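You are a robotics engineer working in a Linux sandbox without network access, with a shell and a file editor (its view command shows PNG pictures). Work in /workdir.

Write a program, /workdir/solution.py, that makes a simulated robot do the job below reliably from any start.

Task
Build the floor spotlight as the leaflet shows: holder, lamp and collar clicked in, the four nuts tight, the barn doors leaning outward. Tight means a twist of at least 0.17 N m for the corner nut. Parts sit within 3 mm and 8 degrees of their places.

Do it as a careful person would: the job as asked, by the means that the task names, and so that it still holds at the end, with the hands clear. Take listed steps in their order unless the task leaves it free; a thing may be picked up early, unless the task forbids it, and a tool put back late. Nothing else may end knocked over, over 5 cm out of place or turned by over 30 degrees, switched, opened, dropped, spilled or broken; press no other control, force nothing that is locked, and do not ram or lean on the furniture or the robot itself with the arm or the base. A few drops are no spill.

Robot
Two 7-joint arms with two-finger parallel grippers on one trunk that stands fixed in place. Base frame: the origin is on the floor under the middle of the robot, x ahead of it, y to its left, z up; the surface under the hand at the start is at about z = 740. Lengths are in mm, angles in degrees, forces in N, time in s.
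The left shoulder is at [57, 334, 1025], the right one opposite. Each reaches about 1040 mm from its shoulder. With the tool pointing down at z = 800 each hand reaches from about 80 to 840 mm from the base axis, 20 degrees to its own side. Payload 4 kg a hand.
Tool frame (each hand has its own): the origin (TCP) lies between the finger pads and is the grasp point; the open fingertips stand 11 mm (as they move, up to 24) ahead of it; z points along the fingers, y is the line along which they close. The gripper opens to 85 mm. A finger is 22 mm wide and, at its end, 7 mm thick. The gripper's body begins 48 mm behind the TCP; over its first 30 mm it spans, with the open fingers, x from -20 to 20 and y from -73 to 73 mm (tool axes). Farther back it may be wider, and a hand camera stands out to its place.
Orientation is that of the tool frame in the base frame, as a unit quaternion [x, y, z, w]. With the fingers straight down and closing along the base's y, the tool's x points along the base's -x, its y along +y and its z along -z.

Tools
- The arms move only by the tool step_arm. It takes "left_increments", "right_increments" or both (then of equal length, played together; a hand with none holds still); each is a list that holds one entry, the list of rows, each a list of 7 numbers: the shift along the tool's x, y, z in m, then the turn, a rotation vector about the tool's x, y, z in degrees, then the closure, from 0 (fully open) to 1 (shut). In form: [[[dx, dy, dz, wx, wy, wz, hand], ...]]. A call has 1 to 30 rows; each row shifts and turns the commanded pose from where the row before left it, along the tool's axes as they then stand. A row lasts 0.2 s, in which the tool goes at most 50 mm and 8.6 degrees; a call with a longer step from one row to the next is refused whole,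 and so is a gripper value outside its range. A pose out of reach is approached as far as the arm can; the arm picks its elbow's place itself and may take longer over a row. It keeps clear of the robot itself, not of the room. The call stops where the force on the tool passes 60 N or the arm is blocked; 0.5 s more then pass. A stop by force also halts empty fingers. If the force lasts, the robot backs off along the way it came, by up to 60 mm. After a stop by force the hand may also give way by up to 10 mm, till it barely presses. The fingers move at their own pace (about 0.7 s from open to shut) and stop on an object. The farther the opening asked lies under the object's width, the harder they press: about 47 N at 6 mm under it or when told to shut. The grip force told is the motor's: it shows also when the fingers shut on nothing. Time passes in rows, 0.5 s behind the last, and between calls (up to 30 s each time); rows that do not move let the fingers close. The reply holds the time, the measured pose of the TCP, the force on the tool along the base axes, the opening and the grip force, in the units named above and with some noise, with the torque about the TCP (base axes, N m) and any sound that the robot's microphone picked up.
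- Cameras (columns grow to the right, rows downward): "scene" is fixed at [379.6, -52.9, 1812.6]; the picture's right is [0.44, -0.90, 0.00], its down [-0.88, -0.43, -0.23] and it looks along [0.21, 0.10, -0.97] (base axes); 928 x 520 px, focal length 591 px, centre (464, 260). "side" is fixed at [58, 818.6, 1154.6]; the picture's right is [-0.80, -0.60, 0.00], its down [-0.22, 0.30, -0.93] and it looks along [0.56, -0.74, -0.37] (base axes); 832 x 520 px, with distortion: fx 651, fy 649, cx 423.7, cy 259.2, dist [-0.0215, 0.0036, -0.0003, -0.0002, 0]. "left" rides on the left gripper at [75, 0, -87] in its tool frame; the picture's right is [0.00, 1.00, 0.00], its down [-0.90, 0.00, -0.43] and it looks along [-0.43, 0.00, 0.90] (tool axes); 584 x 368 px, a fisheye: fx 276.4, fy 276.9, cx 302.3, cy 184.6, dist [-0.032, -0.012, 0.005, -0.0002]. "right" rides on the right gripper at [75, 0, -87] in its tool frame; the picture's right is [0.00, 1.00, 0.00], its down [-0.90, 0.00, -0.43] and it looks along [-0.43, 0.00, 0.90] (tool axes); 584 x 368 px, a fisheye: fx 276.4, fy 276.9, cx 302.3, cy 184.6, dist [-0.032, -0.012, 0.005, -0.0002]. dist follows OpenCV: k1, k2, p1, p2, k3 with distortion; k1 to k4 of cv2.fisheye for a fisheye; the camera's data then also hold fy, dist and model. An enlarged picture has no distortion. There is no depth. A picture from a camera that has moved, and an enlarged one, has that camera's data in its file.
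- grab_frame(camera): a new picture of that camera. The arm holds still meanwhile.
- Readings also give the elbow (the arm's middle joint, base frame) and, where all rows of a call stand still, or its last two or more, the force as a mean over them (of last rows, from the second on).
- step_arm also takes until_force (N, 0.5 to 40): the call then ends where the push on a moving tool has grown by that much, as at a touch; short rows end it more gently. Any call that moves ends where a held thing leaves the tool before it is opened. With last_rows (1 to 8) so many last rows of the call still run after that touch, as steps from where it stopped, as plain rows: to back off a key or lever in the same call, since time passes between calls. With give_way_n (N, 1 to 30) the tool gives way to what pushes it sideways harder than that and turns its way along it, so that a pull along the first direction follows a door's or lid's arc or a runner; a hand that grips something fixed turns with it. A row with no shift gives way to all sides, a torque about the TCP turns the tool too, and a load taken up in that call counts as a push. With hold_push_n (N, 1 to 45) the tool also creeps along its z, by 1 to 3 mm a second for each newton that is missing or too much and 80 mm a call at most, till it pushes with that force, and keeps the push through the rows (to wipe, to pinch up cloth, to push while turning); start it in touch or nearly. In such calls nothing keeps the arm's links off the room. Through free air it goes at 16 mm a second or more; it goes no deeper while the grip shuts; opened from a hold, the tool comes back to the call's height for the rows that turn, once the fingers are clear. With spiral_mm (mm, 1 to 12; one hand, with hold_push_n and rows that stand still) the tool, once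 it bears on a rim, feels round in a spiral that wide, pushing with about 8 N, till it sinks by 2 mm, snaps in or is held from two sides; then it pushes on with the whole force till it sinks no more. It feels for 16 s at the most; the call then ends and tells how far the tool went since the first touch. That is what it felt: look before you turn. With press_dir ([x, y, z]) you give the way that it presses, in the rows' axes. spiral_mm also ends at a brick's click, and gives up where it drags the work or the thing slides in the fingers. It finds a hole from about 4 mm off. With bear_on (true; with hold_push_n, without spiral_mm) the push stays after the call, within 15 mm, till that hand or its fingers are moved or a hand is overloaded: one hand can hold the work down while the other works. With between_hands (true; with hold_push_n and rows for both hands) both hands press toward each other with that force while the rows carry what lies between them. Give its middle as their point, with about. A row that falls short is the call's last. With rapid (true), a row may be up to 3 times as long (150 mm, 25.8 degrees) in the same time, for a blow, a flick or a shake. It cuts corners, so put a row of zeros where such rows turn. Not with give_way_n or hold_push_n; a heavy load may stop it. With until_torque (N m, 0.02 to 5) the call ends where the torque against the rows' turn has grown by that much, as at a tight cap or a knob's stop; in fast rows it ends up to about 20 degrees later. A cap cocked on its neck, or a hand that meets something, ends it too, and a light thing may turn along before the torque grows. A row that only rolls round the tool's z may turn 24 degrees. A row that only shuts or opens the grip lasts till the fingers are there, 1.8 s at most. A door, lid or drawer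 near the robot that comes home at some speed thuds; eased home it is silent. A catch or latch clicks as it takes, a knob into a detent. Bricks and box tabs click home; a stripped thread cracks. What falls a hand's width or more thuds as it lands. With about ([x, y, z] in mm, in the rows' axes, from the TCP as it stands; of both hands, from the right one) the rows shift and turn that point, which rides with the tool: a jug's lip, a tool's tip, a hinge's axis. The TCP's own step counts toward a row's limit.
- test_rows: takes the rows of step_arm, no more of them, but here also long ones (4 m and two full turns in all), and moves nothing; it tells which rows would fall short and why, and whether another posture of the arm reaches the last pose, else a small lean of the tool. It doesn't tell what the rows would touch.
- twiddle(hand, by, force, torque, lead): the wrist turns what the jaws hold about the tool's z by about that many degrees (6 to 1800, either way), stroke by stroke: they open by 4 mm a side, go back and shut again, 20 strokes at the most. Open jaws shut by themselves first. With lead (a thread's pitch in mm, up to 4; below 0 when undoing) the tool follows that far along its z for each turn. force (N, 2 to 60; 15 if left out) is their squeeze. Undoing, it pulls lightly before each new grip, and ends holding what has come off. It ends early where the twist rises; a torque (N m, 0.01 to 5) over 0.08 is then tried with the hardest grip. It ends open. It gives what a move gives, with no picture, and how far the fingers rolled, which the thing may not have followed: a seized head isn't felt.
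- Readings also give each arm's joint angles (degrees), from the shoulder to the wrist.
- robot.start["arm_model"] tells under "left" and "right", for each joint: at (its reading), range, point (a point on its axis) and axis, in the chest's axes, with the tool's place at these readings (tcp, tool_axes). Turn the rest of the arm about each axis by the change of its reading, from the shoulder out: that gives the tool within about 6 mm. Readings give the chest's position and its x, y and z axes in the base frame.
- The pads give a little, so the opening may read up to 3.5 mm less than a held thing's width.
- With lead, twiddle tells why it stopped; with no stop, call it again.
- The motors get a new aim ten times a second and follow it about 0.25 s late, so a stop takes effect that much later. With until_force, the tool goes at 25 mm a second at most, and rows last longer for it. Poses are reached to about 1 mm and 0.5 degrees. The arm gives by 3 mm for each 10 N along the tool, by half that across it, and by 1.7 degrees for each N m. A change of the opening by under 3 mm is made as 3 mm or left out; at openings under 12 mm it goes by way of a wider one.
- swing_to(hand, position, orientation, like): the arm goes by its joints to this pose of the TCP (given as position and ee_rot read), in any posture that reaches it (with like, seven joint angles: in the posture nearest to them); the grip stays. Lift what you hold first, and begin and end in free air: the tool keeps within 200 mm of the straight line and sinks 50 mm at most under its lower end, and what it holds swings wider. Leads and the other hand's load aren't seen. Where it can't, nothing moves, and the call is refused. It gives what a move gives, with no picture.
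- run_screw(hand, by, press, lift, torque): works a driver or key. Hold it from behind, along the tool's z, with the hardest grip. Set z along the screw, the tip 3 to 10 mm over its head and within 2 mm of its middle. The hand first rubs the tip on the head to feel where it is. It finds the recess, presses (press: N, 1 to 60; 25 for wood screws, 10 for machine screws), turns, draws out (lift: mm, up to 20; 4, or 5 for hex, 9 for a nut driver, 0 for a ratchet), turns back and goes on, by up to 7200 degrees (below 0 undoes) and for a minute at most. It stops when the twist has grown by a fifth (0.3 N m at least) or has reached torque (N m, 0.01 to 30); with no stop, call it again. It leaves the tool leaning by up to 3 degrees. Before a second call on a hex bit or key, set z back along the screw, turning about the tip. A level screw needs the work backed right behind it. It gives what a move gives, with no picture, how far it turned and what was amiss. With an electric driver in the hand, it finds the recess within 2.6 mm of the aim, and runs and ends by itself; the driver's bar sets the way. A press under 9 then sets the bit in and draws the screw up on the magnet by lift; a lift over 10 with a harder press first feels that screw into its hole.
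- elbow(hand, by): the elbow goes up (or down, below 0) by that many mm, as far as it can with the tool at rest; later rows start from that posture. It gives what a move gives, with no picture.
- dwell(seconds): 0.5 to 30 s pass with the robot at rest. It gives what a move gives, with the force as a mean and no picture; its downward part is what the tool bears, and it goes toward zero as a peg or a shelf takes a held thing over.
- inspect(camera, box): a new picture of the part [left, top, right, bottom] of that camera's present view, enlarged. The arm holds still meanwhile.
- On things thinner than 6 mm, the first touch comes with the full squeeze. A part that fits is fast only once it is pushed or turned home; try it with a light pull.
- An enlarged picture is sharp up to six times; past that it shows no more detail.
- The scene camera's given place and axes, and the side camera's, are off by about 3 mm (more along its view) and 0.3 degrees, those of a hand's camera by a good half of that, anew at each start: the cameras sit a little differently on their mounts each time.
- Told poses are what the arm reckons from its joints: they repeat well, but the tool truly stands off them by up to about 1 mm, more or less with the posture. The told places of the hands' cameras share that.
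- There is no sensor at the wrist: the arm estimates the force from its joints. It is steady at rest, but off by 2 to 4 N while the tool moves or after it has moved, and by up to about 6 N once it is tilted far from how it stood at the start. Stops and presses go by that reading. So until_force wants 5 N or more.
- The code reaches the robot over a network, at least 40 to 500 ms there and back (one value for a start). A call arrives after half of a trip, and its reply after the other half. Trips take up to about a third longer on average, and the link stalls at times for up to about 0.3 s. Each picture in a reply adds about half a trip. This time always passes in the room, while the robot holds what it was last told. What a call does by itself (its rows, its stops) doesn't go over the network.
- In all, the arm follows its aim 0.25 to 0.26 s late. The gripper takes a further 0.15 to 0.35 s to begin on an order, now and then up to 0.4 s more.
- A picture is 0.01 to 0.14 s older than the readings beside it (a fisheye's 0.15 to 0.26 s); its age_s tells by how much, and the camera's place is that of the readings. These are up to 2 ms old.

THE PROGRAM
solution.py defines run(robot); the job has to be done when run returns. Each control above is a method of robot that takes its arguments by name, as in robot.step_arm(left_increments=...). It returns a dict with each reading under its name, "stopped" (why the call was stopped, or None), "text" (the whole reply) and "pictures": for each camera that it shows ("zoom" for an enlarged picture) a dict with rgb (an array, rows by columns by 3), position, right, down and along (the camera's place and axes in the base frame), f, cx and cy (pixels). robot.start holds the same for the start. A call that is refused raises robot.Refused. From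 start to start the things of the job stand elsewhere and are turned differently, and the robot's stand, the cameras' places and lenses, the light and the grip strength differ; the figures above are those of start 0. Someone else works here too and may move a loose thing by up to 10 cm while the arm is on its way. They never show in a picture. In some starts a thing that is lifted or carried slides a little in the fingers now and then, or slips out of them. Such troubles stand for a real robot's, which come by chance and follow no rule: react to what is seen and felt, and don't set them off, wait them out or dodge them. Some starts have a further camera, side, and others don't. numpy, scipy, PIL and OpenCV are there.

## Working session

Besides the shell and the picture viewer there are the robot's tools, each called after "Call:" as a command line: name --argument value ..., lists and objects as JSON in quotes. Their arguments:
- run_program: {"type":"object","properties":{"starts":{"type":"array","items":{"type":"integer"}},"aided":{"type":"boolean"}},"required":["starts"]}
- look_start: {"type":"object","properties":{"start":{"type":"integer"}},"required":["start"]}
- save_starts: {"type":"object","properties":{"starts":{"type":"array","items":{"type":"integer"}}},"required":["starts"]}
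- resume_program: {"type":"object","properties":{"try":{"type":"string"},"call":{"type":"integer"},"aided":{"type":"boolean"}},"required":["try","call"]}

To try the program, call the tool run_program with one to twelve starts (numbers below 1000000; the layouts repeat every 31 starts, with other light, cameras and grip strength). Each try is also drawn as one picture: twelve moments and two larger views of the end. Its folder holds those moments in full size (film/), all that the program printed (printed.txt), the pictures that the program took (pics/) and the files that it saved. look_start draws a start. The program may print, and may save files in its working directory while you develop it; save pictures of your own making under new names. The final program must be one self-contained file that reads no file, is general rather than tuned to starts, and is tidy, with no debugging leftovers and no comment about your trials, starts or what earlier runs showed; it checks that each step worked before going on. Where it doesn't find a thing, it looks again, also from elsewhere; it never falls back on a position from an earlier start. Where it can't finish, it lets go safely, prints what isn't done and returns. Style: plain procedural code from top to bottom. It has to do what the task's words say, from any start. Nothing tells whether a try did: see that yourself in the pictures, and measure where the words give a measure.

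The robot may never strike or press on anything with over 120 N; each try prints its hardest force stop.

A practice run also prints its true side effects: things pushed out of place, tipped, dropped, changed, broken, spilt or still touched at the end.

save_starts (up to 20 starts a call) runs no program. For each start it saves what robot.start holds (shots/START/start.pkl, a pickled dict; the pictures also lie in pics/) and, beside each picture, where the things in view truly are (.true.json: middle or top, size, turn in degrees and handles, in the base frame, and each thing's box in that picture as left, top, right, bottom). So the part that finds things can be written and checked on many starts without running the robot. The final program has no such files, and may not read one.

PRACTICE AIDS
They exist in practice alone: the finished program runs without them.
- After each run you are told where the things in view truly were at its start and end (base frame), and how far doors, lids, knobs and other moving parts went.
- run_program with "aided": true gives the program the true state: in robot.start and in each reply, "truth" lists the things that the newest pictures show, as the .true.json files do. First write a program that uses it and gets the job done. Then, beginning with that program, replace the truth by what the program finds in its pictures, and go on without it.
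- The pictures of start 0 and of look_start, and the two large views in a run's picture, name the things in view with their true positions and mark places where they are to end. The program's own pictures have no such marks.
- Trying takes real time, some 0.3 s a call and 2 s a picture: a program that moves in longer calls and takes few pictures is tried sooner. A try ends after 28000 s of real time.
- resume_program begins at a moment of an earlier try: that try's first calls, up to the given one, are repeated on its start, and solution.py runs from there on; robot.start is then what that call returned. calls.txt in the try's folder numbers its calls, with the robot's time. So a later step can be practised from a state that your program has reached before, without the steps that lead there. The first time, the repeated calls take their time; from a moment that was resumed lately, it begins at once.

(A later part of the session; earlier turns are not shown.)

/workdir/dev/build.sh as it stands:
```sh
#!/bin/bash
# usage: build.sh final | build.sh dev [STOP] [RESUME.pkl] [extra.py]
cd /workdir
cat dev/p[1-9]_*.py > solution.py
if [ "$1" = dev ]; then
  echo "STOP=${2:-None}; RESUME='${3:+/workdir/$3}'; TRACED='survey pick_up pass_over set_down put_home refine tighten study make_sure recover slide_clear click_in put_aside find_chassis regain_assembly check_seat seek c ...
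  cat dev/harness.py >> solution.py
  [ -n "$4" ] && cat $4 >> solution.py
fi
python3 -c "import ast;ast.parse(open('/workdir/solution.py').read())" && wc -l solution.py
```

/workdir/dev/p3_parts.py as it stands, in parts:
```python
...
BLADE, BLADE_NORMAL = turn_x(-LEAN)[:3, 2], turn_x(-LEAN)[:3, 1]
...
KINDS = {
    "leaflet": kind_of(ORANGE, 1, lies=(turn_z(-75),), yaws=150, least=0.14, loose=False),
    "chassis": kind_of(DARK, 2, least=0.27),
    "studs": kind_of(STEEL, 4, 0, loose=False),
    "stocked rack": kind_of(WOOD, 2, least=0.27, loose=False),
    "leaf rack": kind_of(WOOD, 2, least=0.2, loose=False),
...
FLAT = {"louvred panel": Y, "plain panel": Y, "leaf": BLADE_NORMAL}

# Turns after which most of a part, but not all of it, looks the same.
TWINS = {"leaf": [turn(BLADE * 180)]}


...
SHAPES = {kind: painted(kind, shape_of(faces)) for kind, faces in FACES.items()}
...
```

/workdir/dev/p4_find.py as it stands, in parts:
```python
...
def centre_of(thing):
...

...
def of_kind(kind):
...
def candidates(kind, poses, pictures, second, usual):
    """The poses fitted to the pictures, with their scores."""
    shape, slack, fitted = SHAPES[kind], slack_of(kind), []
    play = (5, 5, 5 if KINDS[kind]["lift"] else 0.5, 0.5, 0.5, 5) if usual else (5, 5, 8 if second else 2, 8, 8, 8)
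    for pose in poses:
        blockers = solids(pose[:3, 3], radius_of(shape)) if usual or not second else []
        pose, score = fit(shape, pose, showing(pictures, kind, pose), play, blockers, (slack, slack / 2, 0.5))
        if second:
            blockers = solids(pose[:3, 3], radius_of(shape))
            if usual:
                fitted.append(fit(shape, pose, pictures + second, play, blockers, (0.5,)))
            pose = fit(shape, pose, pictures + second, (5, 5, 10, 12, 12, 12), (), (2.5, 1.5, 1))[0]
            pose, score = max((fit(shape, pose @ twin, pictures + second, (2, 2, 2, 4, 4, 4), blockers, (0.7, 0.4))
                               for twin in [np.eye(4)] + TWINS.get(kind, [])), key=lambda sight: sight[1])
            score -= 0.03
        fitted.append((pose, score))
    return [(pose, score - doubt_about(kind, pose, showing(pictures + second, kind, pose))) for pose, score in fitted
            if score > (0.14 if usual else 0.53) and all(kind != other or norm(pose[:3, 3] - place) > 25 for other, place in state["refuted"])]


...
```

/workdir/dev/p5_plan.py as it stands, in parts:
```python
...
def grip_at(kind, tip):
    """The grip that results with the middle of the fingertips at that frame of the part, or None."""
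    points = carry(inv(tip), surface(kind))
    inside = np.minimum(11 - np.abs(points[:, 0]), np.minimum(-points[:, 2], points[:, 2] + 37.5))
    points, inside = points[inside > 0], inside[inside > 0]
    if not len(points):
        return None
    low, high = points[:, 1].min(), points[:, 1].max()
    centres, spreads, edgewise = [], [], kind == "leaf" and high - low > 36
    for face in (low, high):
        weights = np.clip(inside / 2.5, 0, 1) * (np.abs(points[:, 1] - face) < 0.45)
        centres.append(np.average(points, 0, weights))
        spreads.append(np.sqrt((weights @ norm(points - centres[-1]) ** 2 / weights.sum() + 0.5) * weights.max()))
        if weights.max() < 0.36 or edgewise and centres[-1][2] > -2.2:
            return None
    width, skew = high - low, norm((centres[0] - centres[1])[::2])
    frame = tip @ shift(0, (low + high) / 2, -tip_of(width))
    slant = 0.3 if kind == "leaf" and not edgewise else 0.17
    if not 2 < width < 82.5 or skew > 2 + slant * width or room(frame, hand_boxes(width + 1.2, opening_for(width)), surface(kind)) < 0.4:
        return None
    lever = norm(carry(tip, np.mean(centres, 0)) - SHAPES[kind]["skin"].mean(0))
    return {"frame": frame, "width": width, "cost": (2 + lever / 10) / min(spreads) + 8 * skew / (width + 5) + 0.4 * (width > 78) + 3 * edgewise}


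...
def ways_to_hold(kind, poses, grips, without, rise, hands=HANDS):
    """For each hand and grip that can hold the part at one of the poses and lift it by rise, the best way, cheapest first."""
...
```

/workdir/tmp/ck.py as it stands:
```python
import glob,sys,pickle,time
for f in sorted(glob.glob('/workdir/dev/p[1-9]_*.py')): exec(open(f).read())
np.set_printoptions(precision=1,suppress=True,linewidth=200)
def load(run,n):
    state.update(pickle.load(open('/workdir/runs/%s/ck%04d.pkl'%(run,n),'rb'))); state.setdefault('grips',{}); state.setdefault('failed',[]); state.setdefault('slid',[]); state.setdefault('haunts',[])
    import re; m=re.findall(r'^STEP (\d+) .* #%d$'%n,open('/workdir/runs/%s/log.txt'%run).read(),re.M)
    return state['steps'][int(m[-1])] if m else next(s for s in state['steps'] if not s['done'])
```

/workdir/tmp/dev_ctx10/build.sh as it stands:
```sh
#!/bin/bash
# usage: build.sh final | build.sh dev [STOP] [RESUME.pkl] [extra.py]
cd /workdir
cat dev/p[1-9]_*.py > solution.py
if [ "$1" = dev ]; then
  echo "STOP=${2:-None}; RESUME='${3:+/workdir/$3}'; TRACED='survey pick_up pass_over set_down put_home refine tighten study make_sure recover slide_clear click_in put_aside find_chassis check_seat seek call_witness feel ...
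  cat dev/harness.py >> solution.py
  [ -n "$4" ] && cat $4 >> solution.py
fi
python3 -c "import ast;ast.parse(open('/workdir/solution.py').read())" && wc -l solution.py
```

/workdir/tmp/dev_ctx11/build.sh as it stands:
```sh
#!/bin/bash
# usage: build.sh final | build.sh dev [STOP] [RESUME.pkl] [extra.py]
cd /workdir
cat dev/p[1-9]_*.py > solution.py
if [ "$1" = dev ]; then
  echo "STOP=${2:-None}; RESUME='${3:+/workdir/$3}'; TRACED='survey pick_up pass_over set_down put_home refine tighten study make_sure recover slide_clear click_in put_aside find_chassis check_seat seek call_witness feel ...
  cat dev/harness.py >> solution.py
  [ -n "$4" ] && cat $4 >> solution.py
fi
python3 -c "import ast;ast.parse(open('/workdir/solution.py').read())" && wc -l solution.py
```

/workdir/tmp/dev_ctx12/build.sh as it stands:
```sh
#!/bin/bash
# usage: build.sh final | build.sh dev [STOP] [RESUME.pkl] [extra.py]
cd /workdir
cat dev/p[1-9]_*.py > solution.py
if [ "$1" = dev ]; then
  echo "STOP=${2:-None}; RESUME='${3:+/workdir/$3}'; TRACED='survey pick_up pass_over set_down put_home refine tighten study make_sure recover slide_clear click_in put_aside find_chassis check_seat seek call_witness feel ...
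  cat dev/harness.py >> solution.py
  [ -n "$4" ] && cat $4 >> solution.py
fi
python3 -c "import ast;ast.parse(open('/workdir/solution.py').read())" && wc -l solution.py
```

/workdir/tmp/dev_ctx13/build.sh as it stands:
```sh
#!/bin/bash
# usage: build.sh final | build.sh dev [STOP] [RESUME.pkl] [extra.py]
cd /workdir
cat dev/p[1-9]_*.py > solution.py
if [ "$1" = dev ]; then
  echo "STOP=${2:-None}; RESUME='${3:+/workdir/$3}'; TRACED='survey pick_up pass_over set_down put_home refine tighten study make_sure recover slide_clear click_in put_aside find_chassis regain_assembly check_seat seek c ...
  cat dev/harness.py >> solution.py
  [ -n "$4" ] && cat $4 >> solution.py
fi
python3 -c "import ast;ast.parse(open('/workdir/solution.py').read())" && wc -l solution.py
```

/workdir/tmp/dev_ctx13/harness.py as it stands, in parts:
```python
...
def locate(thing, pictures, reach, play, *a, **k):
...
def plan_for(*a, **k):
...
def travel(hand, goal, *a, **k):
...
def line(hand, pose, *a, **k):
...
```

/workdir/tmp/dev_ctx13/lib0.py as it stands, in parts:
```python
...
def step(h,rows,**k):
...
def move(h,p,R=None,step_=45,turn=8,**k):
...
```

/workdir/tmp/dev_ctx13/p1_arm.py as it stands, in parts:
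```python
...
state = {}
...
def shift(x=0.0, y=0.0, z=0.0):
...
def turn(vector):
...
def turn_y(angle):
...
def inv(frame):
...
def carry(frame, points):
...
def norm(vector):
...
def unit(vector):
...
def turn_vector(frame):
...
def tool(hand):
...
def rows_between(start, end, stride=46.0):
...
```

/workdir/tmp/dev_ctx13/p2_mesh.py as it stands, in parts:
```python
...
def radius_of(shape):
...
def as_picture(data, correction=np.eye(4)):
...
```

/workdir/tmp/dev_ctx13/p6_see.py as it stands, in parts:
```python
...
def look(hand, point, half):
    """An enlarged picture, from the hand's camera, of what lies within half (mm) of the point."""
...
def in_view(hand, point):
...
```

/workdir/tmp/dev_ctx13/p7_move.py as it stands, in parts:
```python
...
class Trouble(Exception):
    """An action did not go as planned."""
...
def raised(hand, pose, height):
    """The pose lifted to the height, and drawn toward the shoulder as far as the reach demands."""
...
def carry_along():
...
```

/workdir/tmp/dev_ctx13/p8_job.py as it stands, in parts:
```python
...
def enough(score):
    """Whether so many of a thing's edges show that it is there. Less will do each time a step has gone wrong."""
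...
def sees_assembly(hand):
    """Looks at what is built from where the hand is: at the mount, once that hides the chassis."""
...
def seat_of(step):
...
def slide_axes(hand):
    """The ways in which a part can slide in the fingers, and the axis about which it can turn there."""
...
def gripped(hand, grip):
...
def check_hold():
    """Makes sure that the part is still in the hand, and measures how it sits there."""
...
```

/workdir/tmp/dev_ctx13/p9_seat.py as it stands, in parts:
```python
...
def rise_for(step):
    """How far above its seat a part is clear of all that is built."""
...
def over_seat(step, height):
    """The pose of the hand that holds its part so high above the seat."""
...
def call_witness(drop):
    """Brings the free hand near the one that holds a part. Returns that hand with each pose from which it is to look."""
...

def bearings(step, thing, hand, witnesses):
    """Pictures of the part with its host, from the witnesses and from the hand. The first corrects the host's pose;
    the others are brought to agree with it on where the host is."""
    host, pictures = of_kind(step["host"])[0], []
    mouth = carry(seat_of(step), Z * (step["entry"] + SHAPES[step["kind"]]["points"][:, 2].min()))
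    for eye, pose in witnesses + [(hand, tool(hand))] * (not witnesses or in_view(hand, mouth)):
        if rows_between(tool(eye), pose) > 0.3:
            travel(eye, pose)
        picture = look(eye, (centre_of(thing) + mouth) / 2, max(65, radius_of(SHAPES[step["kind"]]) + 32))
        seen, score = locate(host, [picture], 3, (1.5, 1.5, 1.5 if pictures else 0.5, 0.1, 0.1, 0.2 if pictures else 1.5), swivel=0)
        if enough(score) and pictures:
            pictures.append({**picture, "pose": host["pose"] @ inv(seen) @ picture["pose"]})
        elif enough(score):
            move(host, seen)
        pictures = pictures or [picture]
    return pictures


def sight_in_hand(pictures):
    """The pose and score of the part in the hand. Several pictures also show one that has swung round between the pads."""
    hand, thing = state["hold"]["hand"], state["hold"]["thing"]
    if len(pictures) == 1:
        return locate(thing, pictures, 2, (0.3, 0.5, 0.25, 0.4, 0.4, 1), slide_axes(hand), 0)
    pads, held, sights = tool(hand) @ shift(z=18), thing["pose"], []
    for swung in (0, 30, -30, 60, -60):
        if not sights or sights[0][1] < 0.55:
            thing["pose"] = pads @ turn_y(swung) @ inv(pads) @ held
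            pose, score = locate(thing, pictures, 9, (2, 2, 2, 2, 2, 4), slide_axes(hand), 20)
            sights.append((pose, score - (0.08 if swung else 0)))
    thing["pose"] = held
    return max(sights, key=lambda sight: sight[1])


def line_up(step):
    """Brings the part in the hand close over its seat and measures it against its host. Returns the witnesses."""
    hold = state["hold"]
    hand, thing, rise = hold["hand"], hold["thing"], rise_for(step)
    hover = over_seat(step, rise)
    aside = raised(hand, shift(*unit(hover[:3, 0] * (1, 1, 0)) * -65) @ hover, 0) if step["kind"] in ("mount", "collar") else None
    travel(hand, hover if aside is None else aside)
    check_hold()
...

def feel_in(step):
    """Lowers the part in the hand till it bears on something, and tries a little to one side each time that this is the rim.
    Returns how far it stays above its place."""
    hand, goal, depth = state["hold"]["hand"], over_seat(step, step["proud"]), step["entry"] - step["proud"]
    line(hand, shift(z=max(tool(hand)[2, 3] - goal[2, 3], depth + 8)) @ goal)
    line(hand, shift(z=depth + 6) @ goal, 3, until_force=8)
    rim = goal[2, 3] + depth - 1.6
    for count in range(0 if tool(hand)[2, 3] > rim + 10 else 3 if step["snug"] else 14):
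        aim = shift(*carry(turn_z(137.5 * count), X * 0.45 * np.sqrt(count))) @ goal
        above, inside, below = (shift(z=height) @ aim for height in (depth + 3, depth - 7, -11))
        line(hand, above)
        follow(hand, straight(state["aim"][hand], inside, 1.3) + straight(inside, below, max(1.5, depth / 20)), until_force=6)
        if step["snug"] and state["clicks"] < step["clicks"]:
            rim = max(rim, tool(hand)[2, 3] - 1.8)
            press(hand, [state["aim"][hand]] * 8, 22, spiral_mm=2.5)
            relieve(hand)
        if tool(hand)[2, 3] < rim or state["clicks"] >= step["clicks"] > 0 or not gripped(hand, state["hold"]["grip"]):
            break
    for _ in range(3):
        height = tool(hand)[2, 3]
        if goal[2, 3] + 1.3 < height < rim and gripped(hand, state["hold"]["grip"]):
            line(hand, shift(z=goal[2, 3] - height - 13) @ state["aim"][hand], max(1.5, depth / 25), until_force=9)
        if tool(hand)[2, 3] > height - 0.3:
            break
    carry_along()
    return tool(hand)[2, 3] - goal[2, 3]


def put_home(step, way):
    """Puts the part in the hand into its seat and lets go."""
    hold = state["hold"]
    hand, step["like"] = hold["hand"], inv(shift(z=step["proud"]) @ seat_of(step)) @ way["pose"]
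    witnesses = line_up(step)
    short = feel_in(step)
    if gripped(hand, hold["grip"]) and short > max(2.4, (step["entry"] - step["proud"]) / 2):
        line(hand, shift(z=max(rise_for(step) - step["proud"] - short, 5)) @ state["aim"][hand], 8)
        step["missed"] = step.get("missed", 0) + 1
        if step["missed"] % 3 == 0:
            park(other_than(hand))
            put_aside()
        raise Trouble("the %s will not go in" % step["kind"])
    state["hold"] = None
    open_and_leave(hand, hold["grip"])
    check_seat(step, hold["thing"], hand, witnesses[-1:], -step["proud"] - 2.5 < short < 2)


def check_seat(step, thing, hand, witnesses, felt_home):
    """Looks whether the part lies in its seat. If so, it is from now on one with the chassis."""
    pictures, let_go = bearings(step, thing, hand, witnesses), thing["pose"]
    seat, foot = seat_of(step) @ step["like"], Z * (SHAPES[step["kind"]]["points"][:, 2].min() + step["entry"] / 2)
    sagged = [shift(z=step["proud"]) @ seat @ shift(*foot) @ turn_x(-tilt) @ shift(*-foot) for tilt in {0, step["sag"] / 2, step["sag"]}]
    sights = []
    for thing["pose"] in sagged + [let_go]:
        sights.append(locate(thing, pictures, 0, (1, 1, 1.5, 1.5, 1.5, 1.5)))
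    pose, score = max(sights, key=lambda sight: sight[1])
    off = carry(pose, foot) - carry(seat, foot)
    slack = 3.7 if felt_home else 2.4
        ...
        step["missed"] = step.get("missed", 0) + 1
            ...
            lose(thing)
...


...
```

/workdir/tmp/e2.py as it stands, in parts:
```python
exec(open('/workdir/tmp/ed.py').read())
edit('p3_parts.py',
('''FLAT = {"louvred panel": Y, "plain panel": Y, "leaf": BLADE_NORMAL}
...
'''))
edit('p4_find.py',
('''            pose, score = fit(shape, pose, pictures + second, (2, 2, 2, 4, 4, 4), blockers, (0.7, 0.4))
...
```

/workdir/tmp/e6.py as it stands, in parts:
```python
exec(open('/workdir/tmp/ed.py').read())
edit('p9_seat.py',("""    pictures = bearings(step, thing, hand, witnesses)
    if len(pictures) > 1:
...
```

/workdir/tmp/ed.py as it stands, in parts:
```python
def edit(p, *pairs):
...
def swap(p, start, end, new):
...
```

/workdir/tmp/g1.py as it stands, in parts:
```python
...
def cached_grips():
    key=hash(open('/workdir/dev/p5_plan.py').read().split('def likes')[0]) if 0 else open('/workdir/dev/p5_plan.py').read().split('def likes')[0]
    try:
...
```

View /workdir/tmp/m.png

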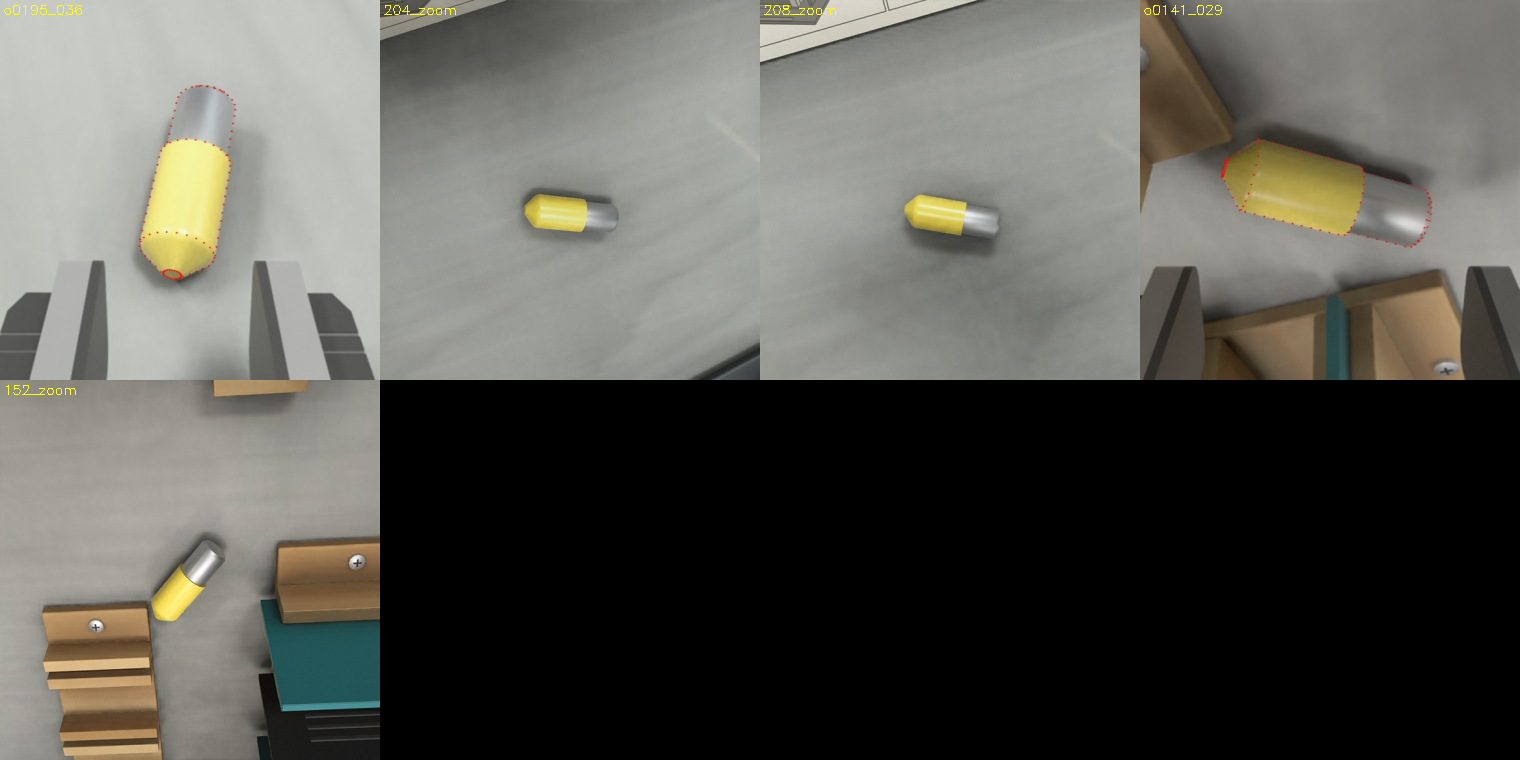

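```bash
cd /workdir && cat > tmp/e3.py <<'E'
exec(open('/workdir/tmp/ed.py').read())
edit('p5_plan.py',
('''    return {"frame": frame, "width": width, "cost": (2 + lever / 10) / min(spreads) + 8 * skew / (width + 5) + 0.4 * (width > 78) + 3 * edgewise}
''','''    askew = 8 * skew / (width + 5) + 30 * KINDS[kind]["round"] * abs(tip[2, 1]) * norm(tip[:2, 1])
    return {"frame": frame, "width": width, "cost": (2 + lever / 10) / min(spreads) + askew + 0.4 * (width > 78) + 3 * edgewise}
'''))
edit('p3_parts.py',
('''# Turns after which most of a part, but not all of it, looks the same.
TWINS = {"leaf": [turn(BLADE * 180)]}
''','''
def twins(kind):
    """The turns after which a part is easily taken for unturned: a leaf's blade looks the same from both sides."""
    return [np.eye(4)] + [turn(BLADE * 180)] * (kind == "leaf")
'''))
edit('p4_find.py',('for twin in [np.eye(4)] + TWINS.get(kind, [])','for twin in twins(kind)'))
swap('p9_seat.py','def bearings','def feel_in','''def bearings(step, thing, hand, witnesses):
    """Pictures of the part with its host, from the witnesses and from the hand, and whether any shows the host.
    The first corrects the host's pose; the others are brought to agree with it on where the host is."""
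    host, pictures, shown = of_kind(step["host"])[0], [], False
    mouth = carry(seat_of(step), Z * (step["entry"] + SHAPES[step["kind"]]["points"][:, 2].min()))
    for eye, pose in witnesses + [(hand, tool(hand))] * (not witnesses or in_view(hand, mouth)):
        if rows_between(tool(eye), pose) > 0.3:
            travel(eye, pose)
        picture = look(eye, (centre_of(thing) + mouth) / 2, max(65, radius_of(SHAPES[step["kind"]]) + 32))
        seen, score = locate(host, [picture], 3, (1.5, 1.5, 1.5 if pictures else 0.5, 0.1, 0.1, 0.2 if pictures else 1.5), swivel=0)
        if enough(score) and pictures:
            pictures.append({**picture, "pose": host["pose"] @ inv(seen) @ picture["pose"]})
        elif enough(score):
            move(host, seen)
        pictures, shown = pictures or [picture], shown or enough(score)
    return pictures, shown


def sight_in_hand(pictures):
    """The pose and score of the part in the hand. Several pictures also show one that has swung round between the pads,
    or was taken for its twin."""
    hand, thing = state["hold"]["hand"], state["hold"]["thing"]
    if len(pictures) == 1:
        return locate(thing, pictures, 2, (0.3, 0.5, 0.25, 0.4, 0.4, 1), slide_axes(hand), 0)
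    pads, held, sights = tool(hand) @ shift(z=18), thing["pose"], []
    for swung in (0, 30, -30, 60, -60):
        for twin in () if any(score > 0.6 for _, score in sights) else twins(thing["kind"]):
            thing["pose"] = pads @ turn_y(swung) @ inv(pads) @ held @ twin
            pose, score = locate(thing, pictures, 9, (2, 2, 2, 2, 2, 4), slide_axes(hand), 20)
            sights.append((pose, score - (0.08 if swung else 0)))
    thing["pose"] = held
    return max(sights, key=lambda sight: sight[1])


def line_up(step):
    """Brings the part in the hand close over its seat and measures it against its host. Returns the witnesses,
    which are called if the hand's own camera does not see both, or if the seat has been missed before."""
    hold = state["hold"]
    hand, thing, rise, pictures, witnesses = hold["hand"], hold["thing"], rise_for(step), [], []
    hover = over_seat(step, rise)
    aside = raised(hand, shift(*unit(hover[:3, 0] * (1, 1, 0)) * -65) @ hover, 0) if step["kind"] in ("mount", "collar") else None
    travel(hand, hover if aside is None else aside)
    check_hold()
    seen = step["kind"] not in FLAT and sees_assembly(hand)
    if seen:
        line(hand, over_seat(step, rise))
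        line(hand, over_seat(step, min(rise, step["entry"] + 20)), 5, until_force=10)
        carry_along()
        pictures, seen = bearings(step, thing, hand, [])
    if step.get("missed") or not seen:
        witnesses = call_witness(rise)
        pictures = bearings(step, thing, hand, witnesses)[0]
    pose, score = sight_in_hand(pictures)
    swung = enough(score) and norm(turn_vector(pose @ inv(thing["pose"]))) > 15
    if enough(score):
        hold["grip"] = {**hold["grip"], "frame": inv(pose) @ tool(hand)}
    if swung or not gripped(hand, hold["grip"]) \\
            or not ways_to_hold(step["kind"], [shift(z=step["proud"]) @ seat_of(step) @ step["like"]], [hold["grip"]], [thing], 0, [hand]):
        line(hand, shift(z=max(0, hover[2, 3] - tool(hand)[2, 3])) @ state["aim"][hand], 10)
        carry_along()
        raise Trouble("the %s sits badly in the hand" % step["kind"])
    return witnesses


''')
edit('p9_seat.py',
('def feel_in(step):','def feel_in(step, tries):'),
('else 3 if step["snug"] else 14):','else tries):'),
('short = feel_in(step)','short = feel_in(step, 14 if (witnesses or step.get("missed")) and not step["snug"] else 3)'),
('pictures, let_go = bearings(step, thing, hand, witnesses), thing["pose"]','pictures, let_go = bearings(step, thing, hand, witnesses)[0], thing["pose"]'))
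E
python3 tmp/e3.py; export OMP_NUM_THREADS=1 OPENBLAS_NUM_THREADS=1; python3 tmp/g9.py 044/321:143 044/313:184 044/325:136; cat tmp/g1.py | head -40; cat tmp/x_s.py tmp/x_u.py
```

```text
044/321:143 8.3 first:l L8 w15 g11 gc0.4 down:l L8 w15 g25 gc0.4  3.3s
044/313:184 8.2 first:l L0 w15 g25 gc0.4 down:l L15 w15 g20 gc0.4  1.5s
044/325:136 9.1 first:l L45 w15 g2 gc1.1 down:l L45 w15 g15 gc1.1  6.1s
1356 780 [3, 4, 9, 11, 30, 31, 32, 51, 55, 56, 57, 58, 59, 60, 61, 62, 63, 64, 65, 66, 67, 68]
import glob,sys
for f in sorted(glob.glob('/workdir/dev/p[1-9]_*.py'))+['/workdir/dev/dbg.py']: exec(open(f).read())
state['grips']={}; state['shoulder']={h:np.array([60,330*SIDE[h],1024.8]) for h in HANDS}; state['hold']=None
def setup(i):
    _,state['things'],_,state['table']=pickle.load(open(f'/workdir/tmp/s{i}.pkl','rb'))
    state['failed']=[]; state['slid']=[]; state['troubles']=0; state['haunts']=[]
    for t in state['things']: t['pose']=laid_flat(t['kind'],t['pose']) if t['kind'] in KINDS else t['pose']
    state['chassis']=of_kind('chassis')[0]; state['chassis']['seat']=np.eye(4); state['things'].append({'kind':'studs','pose':state['chassis']['pose'],'seat':np.eye(4)})
def desc(r):
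    if 'slide' in r: return 'SLIDE%.0f/c%.0f'%(norm(r['slide']),r['cost']-20)
    f=r['first']; t=angle_between((f['pose']@f['grip']['frame'])[:3,2],-Z)
    return '%s%s%.0f/w%.0f/g%.0f/c%.0f'%(f['hand'][0],'D' if 'last' in r else 'R' if 'down' in r else 'H',t,f['grip']['width'],f['gap'],r['cost'])
def why(step,t):
    k=step['kind']
    if not ways_to_seat(step,grips_of(k),[t]): return 'NOSEAT'
    return 'NONE' if ways_to_hold(k,[t['pose']@l for l in likes(k)],grips_of(k),[t],40) else 'NOPICK'
def seat(step,t): t.update(pose=seat_of(step),seat=step['seat'])
def upto(i,n):
    setup(i)
    for step in STEPS[:n]:
        if loose(step['kind']): seat(step,loose(step['kind'])[0])
def cached_grips():
    key=hash(open('/workdir/dev/p5_plan.py').read().split('def likes')[0]) if 0 else open('/workdir/dev/p5_plan.py').read().split('def likes')[0]
    try:
        k,g=pickle.load(open('/workdir/tmp/grips.pkl','rb')); assert k==key; state['grips']=g
    except Exception:
        t0=time.time()
        for k in PINCHES: grips_of(k)
        print({k:len(v) for k,v in state['grips'].items()},time.time()-t0); pickle.dump((key,state['grips']),open('/workdir/tmp/grips.pkl','wb'))
cached_grips()
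if __name__=='__main__':
  for i in map(int,sys.argv[1:]):
    setup(i); out=[]; t0=time.time()
    for step in STEPS:
        k=step['kind']
        if not loose(k): continue
        r,t=plan_for(step)
        if t is None:
            t=loose(k)[0]; out.append(k[:4]+':'+why(step,t)+str(centre_of(t).round().astype(int))+'t%.0f'%angle_between(t['pose'][:3,2],Z))
        elif 'last' not in r or r['cost']>4.5: out.append(k[:4]+':'+desc(r))
LIMIT=4000
MOST=11
START=int(os.getcwd().split("start")[-1]); RNG=np.random.default_rng(START)
ONLY={START:[0,1,2,3,4,6,8] if START%3==0 else [8,9,10,13,14,15,16,17,18]}
NDROP=lambda step: 0 if step["kind"]=="mount" and START%3 else 2
_rows_for=rows_for
def rows_for(hand,path):
    r=_rows_for(hand,path)
    if H.get("drop") is not None and np.allclose(path[-1],H["drop"],atol=1e-6):
        for row in r[hand+"_increments"][0][-3:]: row[6]=float(np.clip(1-(state["hold"]["grip"]["width"]+10)/85,0,1))
    return r
_go_along=go_along
def go_along(hand,path):
    step=H.get("step")
    if held_by(hand) and len(path)>5 and step.get("drops",0)<NDROP(step) and RNG.random()<(0.5 if step["kind"] in("leaf","lamp") else 0.9) and can_follow(hand,path):
        step["drops"]=step.get("drops",0)+1
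        gone=np.cumsum([0]+[norm((a-b)[:3,3]) for a,b in zip(path,path[1:])]); k=int(np.searchsorted(gone,RNG.uniform(0,gone[-1])))
        part=(list(path)+[path[-1]]*2)[:k+2]; H["drop"]=part[-1]; follow(hand,part); H["drop"]=None
        say("  !! DROP",step["kind"],"d%.0f z%.0f"%(norm((path[k]-state["chassis"]["pose"])[:2,3]),path[k][2,3]-740),"#%d"%H["calls"])
        call("dwell",seconds=0.5); set_grip(hand,0)
        raise Trouble("dropped")
    return _go_along(hand,path)
_seek=seek
def seek(kind):
    try: _seek(kind)
    except Trouble as e:
        if "to be seen" in str(e): raise KeyboardInterrupt
        raise
def build():
    global print
    import builtins
    out=[]
    for step in state["steps"]:
        if not step["done"] and time.time()-H["t0"]<LIMIT:
            H["step"]=step; print=lambda *a,**k:k and builtins.print(*a,**k); H["refused"]=0
            try: work_at(step)
            except KeyboardInterrupt: pass
            except Exception: traceback.print_exc(file=LOG); out.append("CRASH")
            print=builtins.print
            out.append("%s:%d%s"%(step["kind"][:5],state["troubles"]-2*step.get("drops",0),"" if step["done"] else "FAIL#%d"%H["calls"]))
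            if not step["done"]:
                state["troubles"]=0; state["look at"]=[]
                try:
                    if state["hold"]: put_aside()
                except Trouble: pass
                if step["kind"] in ("mount","collar"): break
                for o in state["steps"]:
                    if o["host"]==step["kind"] and not o["done"]: o["done"]=True; o["clicks"]=0
                KINDS[step["kind"]]["count"]=len(of_kind(step["kind"]))
    print(*out)
LIMIT=420
MOST=6
ONLY={277:[8,13]}
_pick=pick_up
def pick_up(thing,way):
    _pick(thing,way)
    if thing["kind"]=="lens" and not H.get("once"): H["once"]=state["astray"]=True
```

```bash
cd /workdir && cat > tmp/a5.py <<'E'
exec(open('/workdir/tmp/ck.py').read()); sys.path.insert(0,'/workdir/tmp'); import sv
run='044_start327'; step=load(run,1216)
P=[(h,as_picture(sv.pic(run,c),state['correction'][h])) for h,c in (('right',1229),('right',1233),('left',1235))]
T={h:p['pose']@inv(state['correction'][h])@inv(state['lenses'][h]['mount']) for h,p in P}
def tool(h): return T[h]
carry_along(); host=of_kind('collar')[0]; pics=[]
for h,p in P:
    seen,s=locate(host,[p],3,(1.5,1.5,1.5,.1,.1,.2),swivel=0); pics.append({**p,'pose':host['pose']@inv(seen)@p['pose']})
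th=state['hold']['thing']; pose,s=sight_in_hand(pics); print(s,norm(turn_vector(pose@inv(th['pose']))))
state['hold']['grip']={**state['hold']['grip'],'frame':inv(pose)@T['left']}; carry_along()
plan,_=plan_for(step); print(plan['cost'],plan.keys())
E
export OMP_NUM_THREADS=1 OPENBLAS_NUM_THREADS=1; python3 tmp/a5.py; cat tmp/st3.py; (python3 tmp/g1.py 0 1 2 3 4 5 6 7 8 9 10 11 12 13 14 15 > tmp/g1a.txt & python3 tmp/g1.py 16 17 18 19 20 21 22 23 24 25 26 27 28 29 30 > tmp/g1b.txt; wait); cat tmp/g1a.txt tmp/g1b.txt | grep -o "^[0-9]* \|lamp:[^ ]*\|[a-z]*:NO[^ ]*" | tr '\n' ' '
```

```text
0.6849226820162377 179.62794312499238
-17.176504631974062 dict_keys(['cost', 'first', 'taken', 'meeting'])
# regression: replay all make_sure studies of runs, compare with what the run found (next checkpoint)
import sys,os,re; runs=sys.argv[1:]
exec(open('/workdir/tmp/ck.py').read())
sys.path.insert(0,'/workdir/tmp'); import sv
tot=0
for run in runs:
    log=open(f'/workdir/runs/{run}/log.txt').read(); cks=sorted(int(f[2:6]) for f in os.listdir('/workdir/runs/'+run) if f.startswith('ck')); lines={int(l.split()[0]):l for l in open(f'/workdir/runs/{run}/calls.txt') if 'inspect' in l}
    for n in [int(x) for x in re.findall(r'> make_sure #(\d+)',log)][:9]:
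        nxt=[c for c in cks if c>n]; cs=[c for c in lines if c>n][:3]
        if not nxt or len(cs)<3 or cs[2]>nxt[0]: continue
        load(run,nxt[0]); after=state['things']; step=load(run,n)
        thing=next(t for t in loose(step['kind']) if t.get('unsure')); forget(thing); point=centre_of(thing); sh=SHAPES[thing['kind']]; half=radius_of(sh)+55 if int(run[:3])>38 else 100
        b=bottom_of(thing); point[2]=b if b>TABLE+5 and norm((point-decks()[0])[:2])<110 else TABLE
        hand='left' if 'left' in lines[cs[0]] else vantage(point+10*Z,max(180,1.8*half))[1]; pictures=[as_picture(sv.pic(run,c),state['correction'][hand]) for c in cs]; views=[]; state['readings'][hand+'_grip_width']=85
        for p in pictures:
            views.append(plan_view([p],point[:2]-half,point[:2]+half,1.0,point[2])); t=p['pose']@inv(state['correction'][hand])@inv(state['lenses'][hand]['mount'])
            views[-1]['image'][silhouette(hand_solid(hand)[0],t,views[-1])]=0
        known=len(state['things']); t0=time.time(); read_close_up(pictures,views); tot+=1
        new,old=state['things'][known:],after[known:]; d=lambda L:[(t['kind'],*centre_of(t).round().astype(int).tolist(),round(angle_between(t['pose'][:3,2],Z))) for t in L]
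        if len(new)!=len(old) or any(min([apart(t['kind'],t['pose'],o['pose']) for o in old if o['kind']==t['kind']],default=99)>3 for t in new): print(run,n,'new',d(new),'old',d(old),'%.0fs'%(time.time()-t0),flush=True)
print(tot)
0  lamp:lR8/w15/g16/c8 1  lamp:rR5/w43/g3/c10 2  lamp:lR0/w15/g25/c8 3  lamp:lR4/w19/g3/c28 4  lamp:lR0/w15/g16/c8 5  lamp:lH17/w13/g25/c9 6  lamp:lR0/w15/g25/c8 7  lamp:rR28/w43/g13/c10 8  lamp:lR2/w43/g1/c11 9  lamp:lR8/w15/g8/c9 10  lamp:lR15/w43/g21/c10 11  lamp:lR0/w15/g18/c9 12  lamp:rR0/w15/g18/c8 13  lamp:lR0/w15/g15/c9 14  lamp:lR10/w43/g6/c10 15  lamp:lR45/w15/g2/c12 16  lamp:lR20/w15/g6/c9 17  lamp:lR0/w15/g12/c9 18  lamp:lR0/w15/g25/c8 19  lamp:lR43/w43/g19/c10 20  lamp:lR10/w43/g25/c9 21  lamp:lH17/w13/g25/c9 22  lamp:rH8/w13/g25/c9 23  lamp:lR3/w43/g7/c10 24  lamp:lR0/w15/g17/c8 25  lamp:lR35/w15/g8/c10 26  lamp:lR0/w15/g25/c8 27  lamp:lR0/w15/g22/c8 28  lamp:lR10/w43/g15/c10 29  lamp:rD60/w15/g6/c7 30  lamp:lR0/w15/g25/c8 
```

```bash
cd /workdir && export OMP_NUM_THREADS=1 OPENBLAS_NUM_THREADS=1; (python3 tmp/st3.py 044_start314 044_start316 044_start319 044_start325 044_start326 > tmp/s3a.txt 2>&1 & python3 tmp/st3.py 044_start335 044_start336 044_start338 044_start339 044_start313 > tmp/s3b.txt 2>&1; wait); cat tmp/s3a.txt tmp/s3b.txt; cat > tmp/x_h.py <<'E'
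LIMIT=5400
MOST=12
START=int(os.getcwd().split("start")[-1])
if START==277: ONLY={277:[0,1]}
_begin2=begin
def begin(robot):
    _begin2(robot)
    if START%2:
        for s in state["steps"]:
            if s["kind"] not in FLAT: s["missed"]=3
E
dev/build.sh dev "" "" tmp/x_h.py
```

```text
45
42
2577 solution.py
```

Call:
run_program --starts '[277]' --aided true

```text
start 277: the program ran to its end; ended at 200 s after 145 calls; force stops 0; side effects: none; picture: runs/045_start277/film.png
truly, at the start (base frame, mm): spotlight chassis middle [577.0, -114.0, 806.0], turned 179.0 degrees; reflector middle [818.0, 159.0, 755.0], turned -25.0 degrees; spill ring middle [855.0, 297.0, 750.0], turned 1.0 degrees; louvred panel middle [565.0, 54.0, 786.0], turned -98.0 degrees; plain panel middle [607.0, 48.0, 786.0], turned -98.0 degrees; louvred panel middle [648.0, 42.0, 786.0], turned -98.0 degrees; plain panel middle [690.0, 37.0, 786.0], turned -98.0 degrees; lens mount middle [744.0, -361.0, 755.0], turned 8.0 degrees; stepped lens middle [859.0, -474.0, 749.0], turned -72.0 degrees; amber filter middle [471.0, -358.0, 752.0], turned -42.0 degrees; barn door leaf middle [501.0, 225.0, 744.0], turned -126.0 degrees; barn door leaf middle [599.0, 312.0, 744.0], turned -127.0 degrees; barn door leaf middle [684.0, 341.0, 744.0], turned 177.0 degrees; barn door leaf middle [813.0, 78.0, 752.0], turned -170.0 degrees; lamp holder middle [741.0, -70.0, 752.0], turned 117.0 degrees; lamp capsule middle [783.0, -211.0, 747.0], turned 122.0 degrees
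truly, at the end (base frame, mm): spotlight chassis middle [577.0, -114.0, 806.0], turned 179.0 degrees; reflector middle [578.0, -114.0, 789.0], turned 4.0 degrees; spill ring middle [855.0, 297.0, 750.0], turned 1.0 degrees; louvred panel middle [565.0, 54.0, 786.0], turned -98.0 degrees; plain panel middle [607.0, 48.0, 786.0], turned -98.0 degrees; louvred panel middle [648.0, 42.0, 786.0], turned -98.0 degrees; plain panel middle [690.0, 37.0, 786.0], turned -98.0 degrees; lens mount middle [744.0, -361.0, 755.0], turned 8.0 degrees; stepped lens middle [859.0, -474.0, 749.0], turned -72.0 degrees; amber filter middle [471.0, -358.0, 752.0], turned -42.0 degrees; barn door leaf middle [501.0, 225.0, 744.0], turned -126.0 degrees; barn door leaf middle [599.0, 312.0, 744.0], turned -127.0 degrees; barn door leaf middle [684.0, 341.0, 744.0], turned 177.0 degrees; barn door leaf middle [813.0, 78.0, 752.0], turned -170.0 degrees; lamp holder middle [577.0, -114.0, 786.0], turned 117.0 degrees; lamp capsule middle [783.0, -211.0, 747.0], turned 122.0 degrees
The spotlight is built.
calls 145 sim 200 real 236 cpu 15 steps 20
```

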